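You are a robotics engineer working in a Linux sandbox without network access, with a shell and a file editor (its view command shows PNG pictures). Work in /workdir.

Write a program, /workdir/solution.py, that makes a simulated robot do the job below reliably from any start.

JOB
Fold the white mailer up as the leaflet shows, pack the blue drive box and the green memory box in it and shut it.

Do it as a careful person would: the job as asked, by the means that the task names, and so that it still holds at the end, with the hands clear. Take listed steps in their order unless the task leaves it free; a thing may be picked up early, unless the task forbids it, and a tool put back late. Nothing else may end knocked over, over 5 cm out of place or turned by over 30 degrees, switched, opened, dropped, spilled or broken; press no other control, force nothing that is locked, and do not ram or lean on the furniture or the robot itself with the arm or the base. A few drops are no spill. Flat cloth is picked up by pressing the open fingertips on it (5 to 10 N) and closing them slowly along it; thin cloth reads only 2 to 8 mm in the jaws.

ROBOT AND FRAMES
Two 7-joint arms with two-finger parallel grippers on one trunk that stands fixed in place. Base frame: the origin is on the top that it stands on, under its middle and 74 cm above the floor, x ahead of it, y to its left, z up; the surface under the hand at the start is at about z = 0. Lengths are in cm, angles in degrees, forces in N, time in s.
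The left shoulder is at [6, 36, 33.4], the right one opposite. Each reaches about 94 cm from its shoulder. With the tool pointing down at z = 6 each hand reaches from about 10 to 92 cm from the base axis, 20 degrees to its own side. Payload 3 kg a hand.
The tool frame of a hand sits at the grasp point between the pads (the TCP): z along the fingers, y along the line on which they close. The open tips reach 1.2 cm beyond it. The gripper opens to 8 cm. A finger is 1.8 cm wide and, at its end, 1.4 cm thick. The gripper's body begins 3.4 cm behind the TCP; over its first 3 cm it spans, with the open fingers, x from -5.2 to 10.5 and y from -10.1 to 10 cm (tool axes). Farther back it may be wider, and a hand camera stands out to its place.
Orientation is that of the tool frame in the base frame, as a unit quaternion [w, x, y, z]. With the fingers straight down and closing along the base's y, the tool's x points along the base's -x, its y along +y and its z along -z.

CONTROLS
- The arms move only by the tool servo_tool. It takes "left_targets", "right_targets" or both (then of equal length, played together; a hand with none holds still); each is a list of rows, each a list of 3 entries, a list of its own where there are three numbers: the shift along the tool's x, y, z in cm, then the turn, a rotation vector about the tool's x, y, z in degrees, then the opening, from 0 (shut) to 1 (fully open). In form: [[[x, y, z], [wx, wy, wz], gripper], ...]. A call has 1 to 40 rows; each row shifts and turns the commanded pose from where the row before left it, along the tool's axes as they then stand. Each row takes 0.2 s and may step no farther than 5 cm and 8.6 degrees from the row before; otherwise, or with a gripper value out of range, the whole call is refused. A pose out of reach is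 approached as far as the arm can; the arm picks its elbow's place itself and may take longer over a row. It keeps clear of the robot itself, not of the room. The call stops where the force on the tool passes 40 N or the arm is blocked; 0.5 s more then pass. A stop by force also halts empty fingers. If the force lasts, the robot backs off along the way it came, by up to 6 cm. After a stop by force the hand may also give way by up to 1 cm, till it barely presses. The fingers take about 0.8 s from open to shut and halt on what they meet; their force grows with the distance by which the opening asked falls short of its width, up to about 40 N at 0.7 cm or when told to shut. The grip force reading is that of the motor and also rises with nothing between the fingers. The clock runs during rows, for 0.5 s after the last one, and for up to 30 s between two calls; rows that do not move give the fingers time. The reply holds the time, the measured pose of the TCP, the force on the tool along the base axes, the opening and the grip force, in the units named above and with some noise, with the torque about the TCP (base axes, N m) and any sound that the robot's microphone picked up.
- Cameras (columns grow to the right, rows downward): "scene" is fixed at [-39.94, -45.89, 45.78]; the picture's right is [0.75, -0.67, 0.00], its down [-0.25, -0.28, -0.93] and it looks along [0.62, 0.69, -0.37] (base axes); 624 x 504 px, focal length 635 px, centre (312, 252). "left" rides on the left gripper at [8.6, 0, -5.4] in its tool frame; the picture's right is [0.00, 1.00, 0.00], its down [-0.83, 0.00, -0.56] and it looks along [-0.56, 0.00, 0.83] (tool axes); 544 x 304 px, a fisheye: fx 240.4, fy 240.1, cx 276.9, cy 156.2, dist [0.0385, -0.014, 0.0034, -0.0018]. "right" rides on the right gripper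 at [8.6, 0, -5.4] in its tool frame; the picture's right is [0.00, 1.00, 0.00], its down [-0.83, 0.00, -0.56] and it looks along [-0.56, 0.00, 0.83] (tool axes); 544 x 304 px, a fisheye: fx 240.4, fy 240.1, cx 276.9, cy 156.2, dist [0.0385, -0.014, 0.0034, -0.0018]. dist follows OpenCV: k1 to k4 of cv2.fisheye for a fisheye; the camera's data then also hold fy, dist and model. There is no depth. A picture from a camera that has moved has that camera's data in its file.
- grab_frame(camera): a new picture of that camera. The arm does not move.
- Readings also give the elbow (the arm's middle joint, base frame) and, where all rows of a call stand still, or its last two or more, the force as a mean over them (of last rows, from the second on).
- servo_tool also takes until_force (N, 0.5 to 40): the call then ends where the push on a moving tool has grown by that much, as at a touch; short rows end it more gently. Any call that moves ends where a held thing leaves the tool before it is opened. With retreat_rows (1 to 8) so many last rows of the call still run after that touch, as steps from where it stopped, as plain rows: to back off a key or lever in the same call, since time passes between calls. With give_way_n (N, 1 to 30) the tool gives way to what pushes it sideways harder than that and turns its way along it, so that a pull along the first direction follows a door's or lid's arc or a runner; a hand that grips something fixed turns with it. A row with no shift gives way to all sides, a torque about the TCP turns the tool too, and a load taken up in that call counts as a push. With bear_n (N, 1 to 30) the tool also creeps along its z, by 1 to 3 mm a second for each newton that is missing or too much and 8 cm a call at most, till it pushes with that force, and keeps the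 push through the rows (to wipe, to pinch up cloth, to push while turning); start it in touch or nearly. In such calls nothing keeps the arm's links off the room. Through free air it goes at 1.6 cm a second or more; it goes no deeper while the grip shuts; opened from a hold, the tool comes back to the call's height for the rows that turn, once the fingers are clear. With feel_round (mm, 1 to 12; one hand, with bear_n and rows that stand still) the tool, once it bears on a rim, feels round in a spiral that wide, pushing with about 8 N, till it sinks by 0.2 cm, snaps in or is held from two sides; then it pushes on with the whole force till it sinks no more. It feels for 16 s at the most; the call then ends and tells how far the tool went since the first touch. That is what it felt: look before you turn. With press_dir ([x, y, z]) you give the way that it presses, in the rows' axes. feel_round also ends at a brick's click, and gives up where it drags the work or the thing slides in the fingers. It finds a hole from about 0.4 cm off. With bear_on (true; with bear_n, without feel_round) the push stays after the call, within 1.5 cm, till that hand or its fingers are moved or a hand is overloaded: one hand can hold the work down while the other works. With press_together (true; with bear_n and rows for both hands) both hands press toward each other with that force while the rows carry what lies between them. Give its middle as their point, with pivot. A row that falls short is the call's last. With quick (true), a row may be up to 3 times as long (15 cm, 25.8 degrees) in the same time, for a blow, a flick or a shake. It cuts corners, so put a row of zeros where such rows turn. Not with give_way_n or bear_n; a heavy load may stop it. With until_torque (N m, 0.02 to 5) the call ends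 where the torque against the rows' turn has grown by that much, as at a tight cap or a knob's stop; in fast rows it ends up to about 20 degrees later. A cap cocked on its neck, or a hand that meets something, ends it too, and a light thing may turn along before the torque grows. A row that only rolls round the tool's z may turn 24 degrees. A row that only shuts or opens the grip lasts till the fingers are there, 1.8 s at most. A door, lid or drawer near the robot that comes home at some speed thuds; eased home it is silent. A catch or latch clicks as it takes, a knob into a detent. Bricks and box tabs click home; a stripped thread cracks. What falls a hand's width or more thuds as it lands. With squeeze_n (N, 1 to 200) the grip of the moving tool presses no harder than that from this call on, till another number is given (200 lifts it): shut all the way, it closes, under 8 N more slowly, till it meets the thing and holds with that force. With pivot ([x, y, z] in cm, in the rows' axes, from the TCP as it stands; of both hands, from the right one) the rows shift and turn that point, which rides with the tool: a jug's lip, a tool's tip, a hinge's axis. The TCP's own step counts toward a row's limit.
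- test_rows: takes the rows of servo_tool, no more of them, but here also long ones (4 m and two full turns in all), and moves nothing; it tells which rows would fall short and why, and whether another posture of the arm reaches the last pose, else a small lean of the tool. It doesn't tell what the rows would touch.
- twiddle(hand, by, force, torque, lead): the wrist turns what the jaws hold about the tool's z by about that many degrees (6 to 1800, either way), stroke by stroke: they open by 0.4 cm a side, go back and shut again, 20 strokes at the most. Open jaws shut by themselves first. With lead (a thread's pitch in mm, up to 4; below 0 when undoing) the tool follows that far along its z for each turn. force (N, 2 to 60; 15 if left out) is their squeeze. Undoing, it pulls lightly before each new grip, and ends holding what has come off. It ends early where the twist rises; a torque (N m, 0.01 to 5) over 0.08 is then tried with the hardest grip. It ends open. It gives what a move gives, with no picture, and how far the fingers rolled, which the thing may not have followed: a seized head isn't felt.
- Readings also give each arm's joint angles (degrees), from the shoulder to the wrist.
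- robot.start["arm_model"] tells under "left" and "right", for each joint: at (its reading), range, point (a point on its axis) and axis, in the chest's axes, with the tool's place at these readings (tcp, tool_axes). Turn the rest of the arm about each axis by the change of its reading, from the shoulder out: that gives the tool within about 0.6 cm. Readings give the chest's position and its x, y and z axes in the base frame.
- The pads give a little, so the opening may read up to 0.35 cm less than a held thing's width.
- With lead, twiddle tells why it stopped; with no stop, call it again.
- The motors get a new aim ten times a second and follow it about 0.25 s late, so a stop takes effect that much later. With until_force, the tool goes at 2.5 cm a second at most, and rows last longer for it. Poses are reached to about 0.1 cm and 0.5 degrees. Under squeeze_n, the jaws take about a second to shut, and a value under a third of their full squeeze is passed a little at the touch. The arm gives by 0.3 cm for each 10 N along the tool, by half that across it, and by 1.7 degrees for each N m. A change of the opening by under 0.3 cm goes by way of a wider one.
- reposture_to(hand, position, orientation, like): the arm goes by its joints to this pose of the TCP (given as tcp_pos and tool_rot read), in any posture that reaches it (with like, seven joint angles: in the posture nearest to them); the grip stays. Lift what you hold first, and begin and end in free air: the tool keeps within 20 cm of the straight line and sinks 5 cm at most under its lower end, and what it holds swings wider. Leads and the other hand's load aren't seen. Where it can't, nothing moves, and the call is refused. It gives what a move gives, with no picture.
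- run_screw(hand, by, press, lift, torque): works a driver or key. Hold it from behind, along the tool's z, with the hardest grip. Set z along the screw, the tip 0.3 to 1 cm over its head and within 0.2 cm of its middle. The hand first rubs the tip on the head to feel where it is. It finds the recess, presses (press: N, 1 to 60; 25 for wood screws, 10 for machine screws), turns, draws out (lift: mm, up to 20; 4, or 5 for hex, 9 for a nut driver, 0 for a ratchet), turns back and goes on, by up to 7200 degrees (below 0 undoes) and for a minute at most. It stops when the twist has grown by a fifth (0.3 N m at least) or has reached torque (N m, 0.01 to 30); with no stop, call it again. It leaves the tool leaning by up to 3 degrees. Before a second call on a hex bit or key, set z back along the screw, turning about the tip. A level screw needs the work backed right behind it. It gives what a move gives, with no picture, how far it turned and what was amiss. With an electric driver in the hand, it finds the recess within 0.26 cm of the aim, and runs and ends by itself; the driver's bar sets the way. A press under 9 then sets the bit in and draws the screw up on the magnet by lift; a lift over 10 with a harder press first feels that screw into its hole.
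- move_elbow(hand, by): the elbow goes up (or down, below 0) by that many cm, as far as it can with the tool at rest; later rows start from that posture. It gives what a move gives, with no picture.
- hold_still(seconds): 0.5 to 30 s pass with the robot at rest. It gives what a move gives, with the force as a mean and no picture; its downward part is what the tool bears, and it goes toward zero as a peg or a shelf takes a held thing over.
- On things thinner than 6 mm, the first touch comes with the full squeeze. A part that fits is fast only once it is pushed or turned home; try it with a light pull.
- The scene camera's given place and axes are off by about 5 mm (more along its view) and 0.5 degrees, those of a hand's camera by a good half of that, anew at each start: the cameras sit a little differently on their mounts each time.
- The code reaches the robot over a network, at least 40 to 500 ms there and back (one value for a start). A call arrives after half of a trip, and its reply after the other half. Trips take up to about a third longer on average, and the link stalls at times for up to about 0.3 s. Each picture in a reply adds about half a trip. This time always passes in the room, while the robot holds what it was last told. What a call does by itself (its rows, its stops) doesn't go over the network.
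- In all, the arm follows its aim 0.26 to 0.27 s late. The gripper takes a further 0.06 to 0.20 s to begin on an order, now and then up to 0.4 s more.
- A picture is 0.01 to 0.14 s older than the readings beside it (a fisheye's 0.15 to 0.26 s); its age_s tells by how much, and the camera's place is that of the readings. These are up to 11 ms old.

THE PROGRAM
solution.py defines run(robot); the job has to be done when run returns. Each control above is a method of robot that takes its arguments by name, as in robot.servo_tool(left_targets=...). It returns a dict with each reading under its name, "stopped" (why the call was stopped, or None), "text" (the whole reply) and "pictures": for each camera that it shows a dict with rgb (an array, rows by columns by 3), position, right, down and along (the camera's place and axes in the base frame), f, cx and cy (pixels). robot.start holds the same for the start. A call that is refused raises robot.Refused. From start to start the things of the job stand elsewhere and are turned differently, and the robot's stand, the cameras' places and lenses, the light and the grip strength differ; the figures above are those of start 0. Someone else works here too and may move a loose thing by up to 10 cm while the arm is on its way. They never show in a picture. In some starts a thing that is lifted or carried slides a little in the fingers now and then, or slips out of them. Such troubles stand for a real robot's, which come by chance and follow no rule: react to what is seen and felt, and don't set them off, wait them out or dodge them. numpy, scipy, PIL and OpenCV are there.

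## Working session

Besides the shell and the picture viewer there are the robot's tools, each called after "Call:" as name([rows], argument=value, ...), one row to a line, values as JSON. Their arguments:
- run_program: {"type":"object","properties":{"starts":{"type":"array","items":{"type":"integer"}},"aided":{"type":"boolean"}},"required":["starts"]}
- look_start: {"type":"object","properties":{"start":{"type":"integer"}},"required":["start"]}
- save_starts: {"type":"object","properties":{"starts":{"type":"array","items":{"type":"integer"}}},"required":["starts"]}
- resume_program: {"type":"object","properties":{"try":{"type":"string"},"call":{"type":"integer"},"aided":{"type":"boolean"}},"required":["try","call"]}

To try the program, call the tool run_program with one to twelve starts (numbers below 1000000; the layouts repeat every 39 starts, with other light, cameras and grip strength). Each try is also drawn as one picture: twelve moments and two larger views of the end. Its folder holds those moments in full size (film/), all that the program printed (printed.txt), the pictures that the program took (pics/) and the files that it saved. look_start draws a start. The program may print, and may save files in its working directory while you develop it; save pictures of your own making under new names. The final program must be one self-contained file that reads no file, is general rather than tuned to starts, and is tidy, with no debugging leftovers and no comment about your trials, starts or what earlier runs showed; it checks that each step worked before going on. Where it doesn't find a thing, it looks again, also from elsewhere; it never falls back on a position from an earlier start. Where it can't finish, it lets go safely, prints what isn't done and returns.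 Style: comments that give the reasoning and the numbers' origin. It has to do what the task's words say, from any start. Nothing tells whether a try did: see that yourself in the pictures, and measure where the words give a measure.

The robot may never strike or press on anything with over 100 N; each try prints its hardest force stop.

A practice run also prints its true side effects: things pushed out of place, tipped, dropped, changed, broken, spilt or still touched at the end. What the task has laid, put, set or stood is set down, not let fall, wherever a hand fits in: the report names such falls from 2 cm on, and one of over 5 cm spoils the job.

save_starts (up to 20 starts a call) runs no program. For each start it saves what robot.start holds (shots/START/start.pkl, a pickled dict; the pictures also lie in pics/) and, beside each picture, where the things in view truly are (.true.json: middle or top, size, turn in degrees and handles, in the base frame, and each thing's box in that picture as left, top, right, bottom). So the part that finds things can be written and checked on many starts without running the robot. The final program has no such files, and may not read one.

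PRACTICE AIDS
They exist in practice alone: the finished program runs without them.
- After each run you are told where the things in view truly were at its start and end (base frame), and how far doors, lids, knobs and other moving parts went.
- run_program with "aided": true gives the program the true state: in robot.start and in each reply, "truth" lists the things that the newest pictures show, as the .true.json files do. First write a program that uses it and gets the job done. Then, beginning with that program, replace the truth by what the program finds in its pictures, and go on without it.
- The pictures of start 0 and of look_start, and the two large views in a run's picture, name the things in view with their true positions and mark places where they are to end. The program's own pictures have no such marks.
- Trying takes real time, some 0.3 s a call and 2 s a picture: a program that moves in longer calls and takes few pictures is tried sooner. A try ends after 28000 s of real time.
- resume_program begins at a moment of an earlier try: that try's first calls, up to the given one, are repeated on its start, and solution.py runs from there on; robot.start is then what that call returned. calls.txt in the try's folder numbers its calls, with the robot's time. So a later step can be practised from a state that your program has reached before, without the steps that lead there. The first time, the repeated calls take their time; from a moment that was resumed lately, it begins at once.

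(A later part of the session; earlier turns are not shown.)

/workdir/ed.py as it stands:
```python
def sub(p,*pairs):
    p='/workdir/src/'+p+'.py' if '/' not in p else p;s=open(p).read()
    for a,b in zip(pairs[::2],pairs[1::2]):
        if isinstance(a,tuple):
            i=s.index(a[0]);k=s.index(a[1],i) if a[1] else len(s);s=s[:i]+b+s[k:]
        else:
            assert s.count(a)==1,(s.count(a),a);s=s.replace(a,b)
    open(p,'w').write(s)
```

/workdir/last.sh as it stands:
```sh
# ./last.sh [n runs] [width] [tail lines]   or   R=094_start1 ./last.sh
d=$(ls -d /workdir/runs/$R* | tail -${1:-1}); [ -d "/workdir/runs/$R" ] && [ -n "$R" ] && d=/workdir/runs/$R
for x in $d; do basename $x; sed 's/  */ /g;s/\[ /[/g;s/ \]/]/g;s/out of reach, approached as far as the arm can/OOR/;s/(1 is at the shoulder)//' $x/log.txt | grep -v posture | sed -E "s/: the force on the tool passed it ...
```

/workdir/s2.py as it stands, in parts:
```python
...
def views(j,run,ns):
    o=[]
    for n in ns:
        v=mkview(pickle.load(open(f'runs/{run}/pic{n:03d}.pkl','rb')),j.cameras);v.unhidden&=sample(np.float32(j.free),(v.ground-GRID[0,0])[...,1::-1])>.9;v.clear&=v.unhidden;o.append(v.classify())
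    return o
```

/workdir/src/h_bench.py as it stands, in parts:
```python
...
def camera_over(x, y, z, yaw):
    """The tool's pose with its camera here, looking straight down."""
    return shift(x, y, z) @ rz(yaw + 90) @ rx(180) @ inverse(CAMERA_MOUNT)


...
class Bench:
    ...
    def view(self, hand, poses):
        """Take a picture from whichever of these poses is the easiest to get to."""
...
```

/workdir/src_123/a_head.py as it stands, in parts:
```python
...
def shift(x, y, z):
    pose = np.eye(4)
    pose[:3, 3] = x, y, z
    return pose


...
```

View /tmp/a.png

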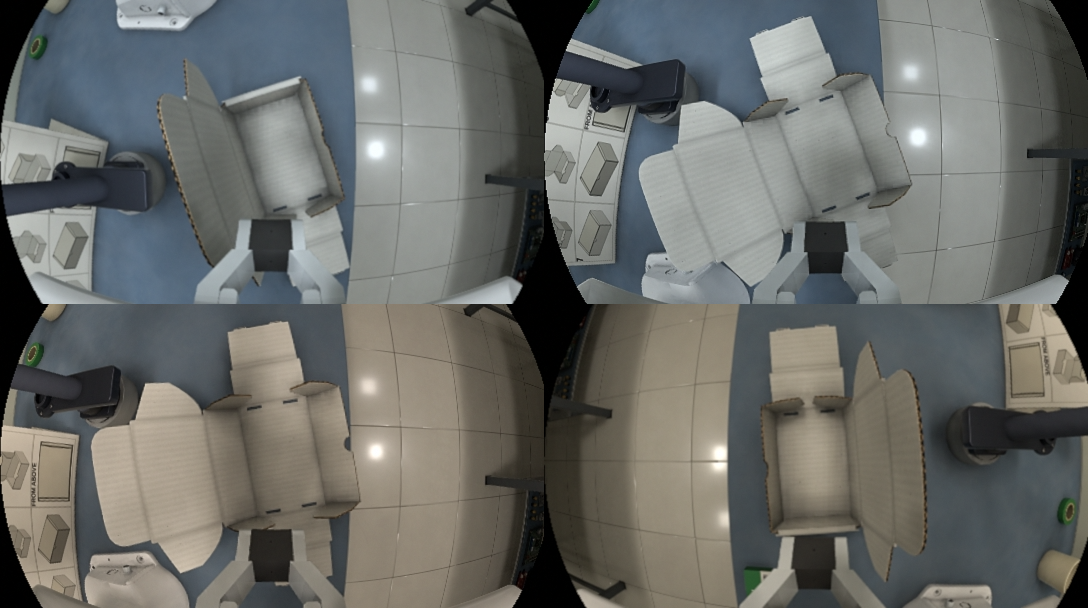

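```bash
cd /workdir && cat mk.sh full_dev.py; sed -n '/^def refine/,$p' src/f_see.py | head -90; cat devrt.py
```

```text
# ./mk.sh 'code'  (fresh start)   or   ./mk.sh RUN CALL 'code'  (resume); code goes into run(), j = job
if [ $# -eq 1 ]; then H="j=Dev(robot)"; C="$1"; else H="j=resume(robot,'$1',$2)"; C="$3"; fi
printf "exec(open('/workdir/devrt.py').read())\n@guard\ndef run(robot):\n    %s;rig=j.rig\n" "$H" > /workdir/solution.py; echo "$C" | sed 's/^/    /' >> /workdir/solution.py
exec(open('/workdir/devrt.py').read())
@guard
def run(robot):
    j=Dev(robot)
    j.find_things();j.fold_up();j.pack_both();j.close_up()
    a=dict(j.spy.ang);j.rig.call('hold_still',seconds=20);j.look();b=j.spy.ang
    if a: log('END',*[f'{short(k)}{a[k]:.0f}>{b[k]:.0f}' for k in('back','lid','tuck')],*[f'{short(k)}{b[k]:.0f}' for k in(('top',1),('top',-1))])
    j.stand_back()
def refine(model, spread, views, reaches=(1.5, 0.8, 0.4)):
    """Fit model(values), a body, to the edges in the views.  `spread` tells how far each value
    may be from zero.  Returns the body and the share of its outline that was seen."""
    spread = vec(*spread)
    values = 0 * spread

    def misses(values, matches):
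        body = model(values)
        poses = np.array([body.poses[name] for name in body.panels])
        result = []
        for view, (index, local, found, across, _) in zip(views, matches):
            world = np.einsum("nij,nj->ni", poses[index, :3, :3], local) + poses[index, :3, 3]
            result.append(dot(view.project(world) - found, across))
        return np.concatenate(result)

    for reach in reaches:
        matches = [view.edges(model(values), reach) for view in views]
        for _ in range(3):  # Gauss-Newton, with little weight on edges that do not belong
            miss = misses(values, matches)
            slope = np.array([(misses(values + step, matches) - miss) / 0.01
                              for step in np.diag(0.01 * spread)])
            weight = 0.3 / (1 + (miss / (3 * reach)) ** 2)
            values = values - spread * np.linalg.solve(
                slope * weight @ slope.T + np.eye(len(values)),
                slope * weight @ miss + values / spread)
    seen = np.sum(np.abs(misses(values, matches)) < 2.5)
    return model(values), seen / max(sum(match[-1] for match in matches), 20)


def climb(score, body, size):
    """Shift and turn the body, in ever smaller steps, for as long as its score rises."""
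    best = score(body)
    while size > 0.3:
        steps = np.diag(vec(1, 1, 3) * size)
        tries = [body.moved(*step) for step in (*steps, *-steps)]
        scores = [score(other) for other in tries]
        if max(scores) > best:
            best, body = max(scores), tries[np.argmax(scores)]
        else:
            size /= 2
    return body


def plan_view(views, image_of, height=0):
    """Mean over the views of image_of(view), seen from above on GRID, and where it was seen."""
    total = count = 0
    for view in views:
        pixels = view.project(GRID + (0, 0, height))
        shown = sample(view.unhidden.astype(np.float32), pixels) > 0.99
        total = total + shown * sample(image_of(view).astype(np.float32), pixels)
        count = count + shown
    return (total / np.maximum(count, 1)).astype(np.float32), count > 0


def footprint(points, margin):
    mask = np.zeros(GRID.shape[:2], np.uint8)
    cells = np.round(points[:, :2] - GRID[0, 0, :2]).astype(int)
    mask[tuple(np.clip(cells, 0, np.subtract(mask.shape, 1)).T)] = 1
    return cv2.dilate(mask, disc(margin)) > 0


def distance_from(cells):
    return cv2.distanceTransform(np.uint8(~cells), cv2.DIST_L2, 5)


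def find_blank(views):
    """Slide the flat blank's shape, with a rim of table round it, over the whole plan view."""
    plan = np.pad(plan_view(views, lambda view: view.evidence)[0], 31)
    best = (-np.inf,)
    for yaw in range(0, 360, 4):
        shape = np.zeros((63, 63), np.uint8)
        for panel in BLANK.values():
            rim = apply(rz(yaw), panel.rim)[:, 1::-1] + 31
            cv2.fillPoly(shape, [np.round(rim * 8).astype(np.int32)], 1, shift=3)
        rim = cv2.dilate(shape, disc(3)) - shape
        template = (shape / shape.sum() - rim / rim.sum()).astype(np.float32)
        scores = cv2.matchTemplate(plan, template, cv2.TM_CCORR)
        x, y, _ = GRID.reshape(-1, 3)[scores.argmax()]
        best = max(best, (scores.max(), x, y, yaw))
    return Body(BLANK, on_table(*best[1:]))


def calibrate(mailer, views, cameras):
    """The blank lies still while the cameras move, which reveals how they sit on their mounts."""
    def model(values):
        for camera, error in zip(cameras, values[3:].reshape(-1, 6)):
            camera.error = shift(*error[:3]) @ turn(error[3:])
        return mailer.moved(*values[:3])

    return refine(model, [3, 3, 8] + [0.3] * 6 * len(cameras), views, (2, 1, 0.5, 0.4))
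"""development runtime: loads src/*.py into one namespace and adds logging"""
import glob,time,pickle,os
for _f in sorted(glob.glob(os.environ.get('SRC','/workdir/src')+'/*.py')): exec(compile(open(_f).read(),_f,'exec'))
np.set_printoptions(precision=1,suppress=True,linewidth=200)
LOG=open('log.txt','w');ST=open('states.pkl','wb')
def log(*a): print(*a,file=LOG,flush=True)
SH={'back wall':'back','front wall':'front','lid':'lid','tuck flap':'tuck'}
for _s,_n in((1,'right'),(-1,'left')):
    for _a,_b in(('back ear',)*2,('front ear',)*2,('inner wall','inner'),('outer wall','outer'),('wall top','top'),('lid wing','wing')): SH[f'{_n} {_a}']=(_b,_s)
def short(k): return k[:1].upper() if isinstance(k,str) else 'lr'[k[1]>0]+''.join(w[0] for w in k[0].split())
class Spy:
    N=0
    def __init__(s,robot,n=0):
        s.r=robot;s.start=robot.start;s.Refused=robot.Refused;s.n=n;s.T={};s.ang={};s.last=s.start
        if 'left_tcp_pos' not in s.start: s.start=s.hold_still(seconds=.5)
        s.note(s.start)
    def note(s,r):
        for t in r.get('truth',[]):
            s.T[t['name']]=t
            if 'now' in t: s.ang[SH[t['name'][13:]]]=t['now']
    def M(s): t=s.T['white mailer'];return on_table(*t['centre'][:2],t['yaw'])
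    def __getattr__(s,name):
        def f(**kw):
            try: r=getattr(s.r,name)(**kw)
            except s.Refused as e: log('  REFUSED',str(e)[:60],*([kw['hand'],s.last[kw['hand']+'_joint angles'],np.round(kw['like']).tolist(),s.last[OTHER[kw['hand']]+'_joint angles']] if 'like' in kw else []));raise
            s.n+=1;Spy.N=s.n;s.note(r)
            if name=='grab_frame':
                pickle.dump(dict(pic=r['pictures'][kw['camera']],cam=kw['camera'],r={k:v for k,v in s.last.items() if k!='pictures'},T=dict(s.T),ang=dict(s.ang)),open(f'pic{s.n:03d}.pkl','wb'))
            elif 'left_tcp_pos' in r:
                s.last=r;pickle.dump({'n':s.n,**{k:v for k,v in r.items() if k!='pictures'}},ST);ST.flush()
                if name=='reposture_to' and np.abs(vec(*kw['like'])-r[kw['hand']+'_joint angles']).max()>8: log('  posture',vec(*kw['like']),r[kw['hand']+'_joint angles'])
                for l in r['text'].split('\n'):
                    if not l.startswith(('time','left_','right_','chest','left joints allow','right joints allow','stops so far','hardest press')): log(f'  {s.n}>>',l[:130])
            return r
        return f
def A(d): return ' '.join(f'{short(k)}{v:.0f}' for k,v in d.items() if abs(v)>2.5)
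class Dev(Job):
    def __init__(s,robot,n=0):
        s.spy=Spy(robot,n);Job.__init__(s,Rig(s.spy));s.verbose=False
        rig=s.rig;feel=rig.feel
        def f(h,d,F):
            o=feel(h,d,F);s.felt.append(f'{h[0]}{F:.0f}:{o@d:.2f}');return o
        rig.feel=f;s.felt=[]
    def show(s,tag='',hs=HANDS):
        M=s.mailer.frame;I=inverse(M);r=s.rig;t=s.spy.T.get('white mailer')
        log(s.spy.n,tag,*[f'{h[0]}:{(I@r.pose(h)@shift(0,0,TIP))[:3,3]} F{(r.force(h)@M[:3,:3]).round()} w{r.width(h):.1f}' for h in hs if r.pose(h)[2,3]<26],*([spot_of(I@s.spy.M()) if norm(spot_of(I@s.spy.M())/(1,1,4))>.4 else '',f"tilt{t['tilt']}" if t['tilt'] else '',s.delta()] if t else []))
    def once(s): s.attempt=lambda w,step,done,look,tries=1: Job.attempt(s,w,step,done,look,tries)
    def delta(s):
        o=vars(s).setdefault('shown',dict(s.mailer.angles));d={k:v for k,v in s.spy.ang.items() if abs(v-o[k])>2.5};o.update(d);return ' '.join(f'{short(k)}{v:.0f}' for k,v in d.items())
    def look(s,*a,**k):
        try: o=Job.look(s,*a,**k)
        finally:
            m=s.mailer;t=s.spy.T.get('white mailer')
            log(s.spy.n,f't{s.rig.reading["time"]:.0f}',*s.felt,'see',spot_of(m.frame),A({k:v for k,v in m.angles.items() if abs(v-getattr(s,'old',{}).get(k,0))>2}),*(['| true',spot_of(inverse(m.frame)@s.spy.M()),' '.join(f'{short(k)}{v:.0f}' for k,v in s.spy.ang.items() if abs(v-m.angles[k])>3.5)] if t else []));s.felt=[];s.old=m.angles
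        s.save();return o
    def save(s): pickle.dump(dict(cams={h:vars(c) for h,c in s.cameras.items()},m=(s.mailer.frame,s.mailer.angles),boxes={c:b.frame for c,b in s.boxes.items()},fs=s.rig.full_squeeze,rest={k:v for k,v in vars(s).items() if k in('table','free','fixed','packed','zone')}),open(f'job{s.spy.n}.pkl','wb'))
    def load(s,f):
        d=pickle.load(open(f,'rb'));vars(s).update(d['rest']);s.mailer=Body(BLANK,*d['m']);s.boxes={c:Body(BOXES[c],F) for c,F in d['boxes'].items()};s.old=s.mailer.angles
        if s.rig: s.rig.full_squeeze=d.get("fs",42)
        for h in HANDS: vars(s.cameras[h]).update(d['cams'][h])
    def find_things(s): Job.find_things(s);s.save();log(s.spy.n,'found',*[spot_of(b.frame).round() for b in(s.mailer,*s.boxes.values())])
    def take_places(s,p): s.felt.append(f'{p.hand} {p.rating:.1f}');Job.take_places(s,p)
    def transfer(s,c,p):
        log(s.spy.n,'<transfer',c,p.taking.hand,f'{p.rating:.1f} tilt{acos(-p.taking.stroke[0].pose[2,2]):.0f}',spot_of(p.taking.frame).round(),spot_of(p.putting.frame).round());Job.transfer(s,c,p)
    def draw_out(s,c): log(s.spy.n,'<drag',c,spot_of(s.boxes[c].frame).round());Job.draw_out(s,c)
    def attempt(s,what,step,*a,**k):
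        n=[0]
        def st():
            n[0]+=1
            if n[0]>1 and what[:4] not in('movi','pack','sett'): log('! again',s.spy.n,what)
            step()
        Job.attempt(s,what,st,*a,**k)
    def trace(s,every=3):
        "log after every few waypoints"
        rig=s.rig;play=Rig.play.__get__(rig)
        def f(h,ways):
            if len(ways)==1: return play(h,ways)
            cut=[k for k in range(1,len(ways)) if ways[k].opening!=ways[k-1].opening or not np.allclose(ways[k].pose,ways[k-1].pose)][every-1::every]
            for a,b in zip([0]+cut,cut+[len(ways)]):
                play(h,ways[a:b])
                if ways: s.show(f'w{b-1} o{rig.force(OTHER[h])[2]:.0f}',[h])
        rig.play=f if every else play
def resume(robot,run,n):
    j=Dev(robot,n);j.load(glob.glob(f'/workdir/runs/{run}/job{n}.pkl')[0]);return j
def guard(f):
    def run(robot):
        global print
        import traceback,builtins
        print=lambda *a,**k: builtins.print(*a,**k) if k else log('!',Spy.N,*[str(x)[:110] for x in a])
        try: f(robot)
        except Exception as e: log('CRASH',repr(e),[(x.name,x.lineno) for x in traceback.extract_tb(e.__traceback__)[-5:]])
    return run
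def roll_test(j,side,dx=0,dy=0,every=0):
    a=j.mailer.angles;F=j.mailer.frame
    hold=hold_walls(-1,a['back'],a['front']) if side==1 else hold_front(1,a['front'])
    st=[w._replace(pose=shift(dx*side,dy,0)@w.pose) for w in roll_side(side,a['outer',side],a['top',side])]
    p=j.plan_fold(F,[Task(side,st,hold)],[{'back':84,'front':84}])
    feel=j.rig.feel
    def f(h,d,N):
        o=feel(h,d,N);j.show(f'feel{N} c{j.rig.clicks}',[h]);return o
    j.rig.feel=f
    if every: j.trace(every)
    j.carry_out(p);j.show('end')
def spoil_roll():
    "the first roll is made without its lock"
    real=roll_side;n=[0]
    def f(side,o,t):
        s=real(side,o,t)
        if t<35:
            k=next(i for i,w in enumerate(s) if w.squeeze==200);s=s[:k+3]+s[k+2:k+3]*100+s[-4:]
        return s
    globals()['roll_side']=f
def cut_once(name,k):
    "the first stroke of this kind is broken off after k waypoints"
    real=globals()[name];perf=Rig.perform;st=[1]
    def f(*a):
        s=real(*a);s[k]=s[k]._replace(stride=s[k].stride+1e-4);return s
    def p(rig,h,F,s,e=None):
        i=[i for i,w in enumerate(s) if abs(w.stride*100%1-.01)<1e-3]
        if i and st: st.pop();perf(rig,h,F,s[:i[0]+1]);raise Mishap('forced')
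        perf(rig,h,F,s,e)
    globals()[name]=f;Rig.perform=p
```

```bash
cd /workdir && sed -n '/^def fit_mailer/,/^def [a-eg-z]/p' src/f_see.py && python3 - <<'E'
from ed import sub
sub('h_bench','''        if any(guess.angles["lid"] > 25 for guess in guesses):  # only from the side does a lid show ajar
            side, hand = (1, "left") if y < 0 else (-1, "right")
            slant = self.mailer.frame @ shift(0, 0, RIM) @ ry(55 * side)
            views.append(self.view(hand, [slant @ camera_over(0, 0, 28, yaw) for yaw in (0, 90, 180, 270)]))
''','''        # From above it does not show that the lid is ajar, nor how far a side has been lifted.
        if any(guess.angles["lid"] > 25 for guess in guesses):
            hand = "left" if y < 0 else "right"
            views.append(self.view_aslant(hand, shift(0, 0, RIM) @ ry(55 * SIDE[hand])))
        views += [self.view_aslant(hand, shift(14 * SIDE[hand], 0, 0) @ rx(40))
                  for hand in HANDS if ("outer", SIDE[hand]) in unsure]
''','''    def survey(self):
''','''    def view_aslant(self, hand, place):
        """Look at a place on the mailer from 28 cm along that place's z axis."""
        return self.view(hand, [self.mailer.frame @ place @ camera_over(0, 0, 28, yaw)
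                                for yaw in (0, 90, 180, 270)])

    def survey(self):
''')
sub('g_strokes','''        stroke = [at(22.5, 8, 0, -12), at(21.5, 2.6, 0, -12)]
''','''        first = np.clip(outer - 2, 8, 19)  # the tip has to come in under the strip's edge
        stroke = [at(22.5, 8, 0, -12), at(21.5, 12 * sin(first) - 1.3, 0, -12)]
''','for a in (19, 30, 40,','for a in (first, 19, 30, 40,')
sub('j_job','angles[outer] > 11)','angles[outer] > 7)')
E
sed -n 180,187p runs/131_start1070/calls.txt; cp runs/131_start1074/job219.pkl runs/131_start1074/job233.pkl; cp runs/131_start1070/job172.pkl runs/131_start1070/job184.pkl
./mk.sh 131_start1074 233 'j.mailer=j.mailer.folded({("outer",-1):27});j.look([{}],{("outer",-1):27});j.side(-1)'
```

```text
def fit_mailer(guesses, views, unsure):
    """Find the mailer near the best of these guesses.  The creases in `unsure` may be at any angle;
    the others are only let creep a little."""
    def score(body):
        return agreement(views, body)

    mailer = max((climb(score, guess, 4) for guess in guesses), key=score)
    for name in unsure:
        # Where the outline does not tell, the believed angle stays.
        believed = mailer.angles[name]
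        mailer = max((mailer.folded({name: angle}) for angle in (believed, *range(0, 97, 6))),
                     key=lambda body: score(body) - 0.6 * abs(body.angles[name] - believed))
    mailer = climb(score, mailer, 1)
    if mailer.angles["inner", 1] > 75:  # a locked side fixes the walls
        loose = ["lid"] + [name for name in ("tuck", ("wing", 1), ("wing", -1)) if mailer.angles[name] > 5]
        loose += ["back"] * int(mailer.angles["lid"] > 15)  # but a hand on the lid may draw that one in
    else:
        loose = [name for name in ("front", "back") if mailer.angles[name] > 5]
    loose += [(name, side) for side in (1, -1) for name in ("outer", "inner")
              if 20 < mailer.angles["inner", side] < 75]
    loose = list(dict.fromkeys([*loose, *unsure]))

    def model(values):
        angles = {name: mailer.angles[name] + change for name, change in zip(loose, values[3:])}
        return Body(BLANK, mailer.frame @ on_table(*values[:3]), mailer.angles | angles)

    return refine(model, [1, 1, 4] + [6 if name in unsure else 2 for name in loose], views)


def print_inside(view, mailer, colour):
180 497.9 s servo_tool
181 501.3 s servo_tool
182 502.7 s servo_tool
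183 503.9 s servo_tool
184 507.5 s reposture_to
185 510.8 s reposture_to
186 511.0 s grab_frame
187 514.8 s reposture_to
```

Call:
resume_program(try="131_start1074", call=233, aided=true)

```text
start 1074: the program ran to its end; ended at 642 s after 25 calls; force stops 0; side effects: none; picture: runs/132_start1074/film.png
truly, at the start (base frame, cm): white mailer middle [25.3, 1.3, 0.2], turned 67.0 degrees; blue drive box middle [27.8, -34.3, 0.8], turned 80.0 degrees; white mailer inside top [24.9, 1.5, 0.3], turned 67.0 degrees; green memory box middle [19.4, 27.6, 0.8], turned -57.0 degrees; white mailer right inner wall middle [32.3, 18.2, 0.2], turned to 0.0 degrees (shut 90.0, open 0.0); white mailer right front ear middle [37.0, 8.2, 0.2], turned to -0.0 degrees (shut 90.0, open 0.0); white mailer right wall top middle [31.1, 15.2, 0.2], turned to 0.0 degrees (shut 90.0, open 0.0); white mailer right outer wall middle [29.8, 12.2, 0.2], turned to -0.0 degrees (shut 90.0, open 0.0); white mailer right back ear middle [21.9, 14.5, 0.2], turned to 0.0 degrees (shut 90.0, open 0.0); white mailer front wall middle [32.9, -1.9, 0.2], turned to 0.0 degrees (shut 90.0, open 0.0)
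truly, at the end (base frame, cm): white mailer middle [23.8, 4.8, 0.2], turned 109.0 degrees; blue drive box middle [32.0, -49.8, 0.8], turned -90.0 degrees; white mailer inside top [23.4, 4.7, 0.3], turned 109.0 degrees; green memory box middle [32.0, 49.0, 0.8], turned -90.0 degrees; white mailer tuck flap middle [16.7, 2.4, 19.0], turned to -0.0 degrees (shut 90.0, open 0.0); white mailer lid middle [17.5, 2.7, 11.2], turned to 0.1 degrees (shut 90.0, open 0.0); white mailer right lid wing middle [14.4, 12.0, 11.3], turned to 0.1 degrees (shut 90.0, open 0.0); white mailer right wall top middle [21.1, 12.9, 6.1], turned to 88.7 degrees (shut 90.0, open 0.0); white mailer left lid wing middle [20.7, -6.7, 11.3], turned to 0.1 degrees (shut 90.0, open 0.0); white mailer right inner wall middle [21.2, 12.5, 3.2], turned to 90.6 degrees (shut 90.0, open 0.0); white mailer left wall top middle [26.5, -3.3, 6.1], turned to 85.6 degrees (shut 90.0, open 0.0); white mailer right outer wall middle [21.0, 13.2, 3.1], turned to 89.4 degrees (shut 90.0, open 0.0); white mailer right front ear middle [24.3, 13.9, 3.2], turned to 89.4 degrees (shut 90.0, open 0.0); white mailer right back ear middle [17.9, 11.8, 3.2], turned to 89.4 degrees (shut 90.0, open 0.0); white mailer front wall middle [29.2, 6.6, 3.1], turned to 83.6 degrees (shut 90.0, open 0.0); white mailer back wall middle [18.4, 3.0, 3.1], turned to 83.6 degrees (shut 90.0, open 0.0)
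truly, parts that move: white mailer right inner wall turns from 90 (shut) to 0 (open) degrees: 0 at the start, 0 to 109.4 on the way, 90.6 at the end; white mailer right front ear turns from 90 (shut) to 0 (open) degrees: -0 at the start, -0 to 143.6 on the way, 89.4 at the end; white mailer right wall top turns from 90 (shut) to 0 (open) degrees: 0 at the start, 0 to 98.1 on the way, 88.7 at the end; white mailer right outer wall turns from 90 (shut) to 0 (open) degrees: -0 at the start, -0 to 90.4 on the way, 89.4 at the end; white mailer right back ear turns from 90 (shut) to 0 (open) degrees: 0 at the start, 0 to 144.3 on the way, 89.4 at the end; white mailer front wall turns from 90 (shut) to 0 (open) degrees: 0 at the start, -0.2 to 88 on the way, 83.6 at the end; white mailer right lid wing turns from 90 (shut) to 0 (open) degrees: 0 at the start, 0 to 0.1 on the way, 0.1 at the end; white mailer back wall turns from 90 (shut) to 0 (open) degrees: -0 at the start, -0.1 to 90.8 on the way, 83.6 at the end
```

```bash
cd /workdir && ./last.sh 1 170; ./mk.sh 131_start1070 184 'j.mailer=j.mailer.folded({("outer",1):27});j.look([{}],{("outer",1):27});j.side(1);j.side(-1)'
```

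```text
132_start1074
237 t590 see [23.8 4.8 108.5] lo8 | lt6 lfe76 lbe76
 247>> heard: click, click
258 t642 R2.4 see [23.7 4.9 109.] lo90 lt90 li90 | li94 lt86
```

Call:
resume_program(try="131_start1070", call=184, aided=true)

```text
start 1070: the program ran to its end; ended at 707 s after 81 calls; force stops 1, the hardest at 40 N; side effects: none; picture: runs/133_start1070/film.png
truly, at the start (base frame, cm): white mailer middle [21.9, -21.2, 0.2], turned 51.0 degrees; blue drive box middle [22.5, -57.5, 0.8], turned -62.0 degrees; white mailer inside top [21.6, -21.0, 0.3], turned 51.0 degrees; green memory box middle [9.3, 19.6, 0.8], turned 156.0 degrees; white mailer right inner wall middle [33.4, -6.9, 0.2], turned to 0.0 degrees (shut 90.0, open 0.0); white mailer right front ear middle [35.1, -17.9, 0.2], turned to -0.0 degrees (shut 90.0, open 0.0); white mailer right wall top middle [31.4, -9.4, 0.2], turned to 0.0 degrees (shut 90.0, open 0.0)
truly, at the end (base frame, cm): white mailer middle [27.1, 5.5, 0.2], turned 95.0 degrees; blue drive box middle [22.5, -57.5, 0.8], turned -62.0 degrees; white mailer inside top [26.7, 5.5, 0.3], turned 95.0 degrees; green memory box middle [36.1, 26.6, 0.8], turned -90.0 degrees; white mailer tuck flap middle [19.4, 4.8, 19.0], turned to -0.0 degrees (shut 90.0, open 0.0); white mailer lid middle [20.4, 4.9, 11.2], turned to -0.1 degrees (shut 90.0, open 0.0); white mailer right lid wing middle [19.5, 14.7, 11.3], turned to 0.2 degrees (shut 90.0, open 0.0); white mailer right wall top middle [26.4, 14.0, 6.1], turned to 80.6 degrees (shut 90.0, open 0.0); white mailer left lid wing middle [21.2, -4.9, 11.3], turned to 0.2 degrees (shut 90.0, open 0.0); white mailer right inner wall middle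 [26.4, 13.6, 3.3], turned to 98.6 degrees (shut 90.0, open 0.0); white mailer left wall top middle [27.9, -3.0, 6.1], turned to 81.6 degrees (shut 90.0, open 0.0); white mailer right outer wall middle [26.4, 14.3, 3.1], turned to 89.5 degrees (shut 90.0, open 0.0); white mailer back wall middle [21.4, 5.0, 3.1], turned to 82.9 degrees (shut 90.0, open 0.0); white mailer front wall middle [32.9, 6.0, 3.1], turned to 83.0 degrees (shut 90.0, open 0.0); white mailer left inner wall middle [27.9, -2.6, 3.3], turned to 97.7 degrees (shut 90.0, open 0.0); white mailer left back ear middle [24.5, -3.3, 3.2], turned to 89.4 degrees (shut 90.0, open 0.0)
truly, parts that move: white mailer right inner wall turns from 90 (shut) to 0 (open) degrees: 0 at the start, -1.1 to 110.5 on the way, 98.6 at the end; white mailer right front ear turns from 90 (shut) to 0 (open) degrees: -0 at the start, -0 to 147.3 on the way, 89.4 at the end; white mailer right wall top turns from 90 (shut) to 0 (open) degrees: 0 at the start, 0 to 97.9 on the way, 80.6 at the end; white mailer left front ear turns from 90 (shut) to 0 (open) degrees: -0 at the start, -0 to 143.4 on the way, 89.4 at the end; white mailer front wall turns from 90 (shut) to 0 (open) degrees: 0 at the start, -0.2 to 86.2 on the way, 83 at the end; white mailer left outer wall turns from 90 (shut) to 0 (open) degrees: -0 at the start, -0 to 90.1 on the way, 89.5 at the end; white mailer left wall top turns from 90 (shut) to 0 (open) degrees: 0 at the start, -0.7 to 86.3 on the way, 81.6 at the end; white mailer left inner wall turns from 90 (shut) to 0 (open) degrees: 0 at the start, 0 to 109.8 on the way, 97.7 at the end
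```

```bash
cd /workdir && ./last.sh 1 170; ls runs/133*/pic*.pkl runs/132*/pic*.pkl
```

```text
133_start1070
188 t512 see [30. -9.9 100.1] F45 ro13 | rt5 ro9 F40
 206>> heard: click, click
215 t585 L2.8 l22:0.42 see [29.4 -9.7 96.2] F84 B84 L3 ro90 rt90 ri90 | true [0.2 -0.1 0.8] ri99 rt81 lfe79 lbe78
221 t600 L2.8 see [27. 5. 94.8] | true [0.3 -0. 0.2] ri99 rt81 lfe79 lbe78
242 t650 R2.8 r15:0.42 see [27.1 5.3 94.9] lo23 | ri99 rt81
 252>> heard: click, click
265 t707 R1.9 r22:0.36 see [26.9 5.2 94.8] lo90 lt90 li90 | true [0.3 -0.2 0.2] ri99 rt81 li98 lt82
runs/132_start1074/pic235.pkl
runs/132_start1074/pic237.pkl
runs/132_start1074/pic258.pkl
runs/133_start1070/pic186.pkl
runs/133_start1070/pic188.pkl
runs/133_start1070/pic215.pkl
runs/133_start1070/pic221.pkl
runs/133_start1070/pic240.pkl
runs/133_start1070/pic242.pkl
runs/133_start1070/pic265.pkl
```

```bash
cd /workdir && cp full_dev.py solution.py && cat brief.sh
```

```text
./last.sh ${1:-4} ${2:-110} | grep -E '^[0-9]+_start|^!|stopped|REFUSED|CRASH|END|OOR|thud' | sed 's/; the commanded.*//;s/stopped in row [0-9]* //;s/ hand//' | uniq
```

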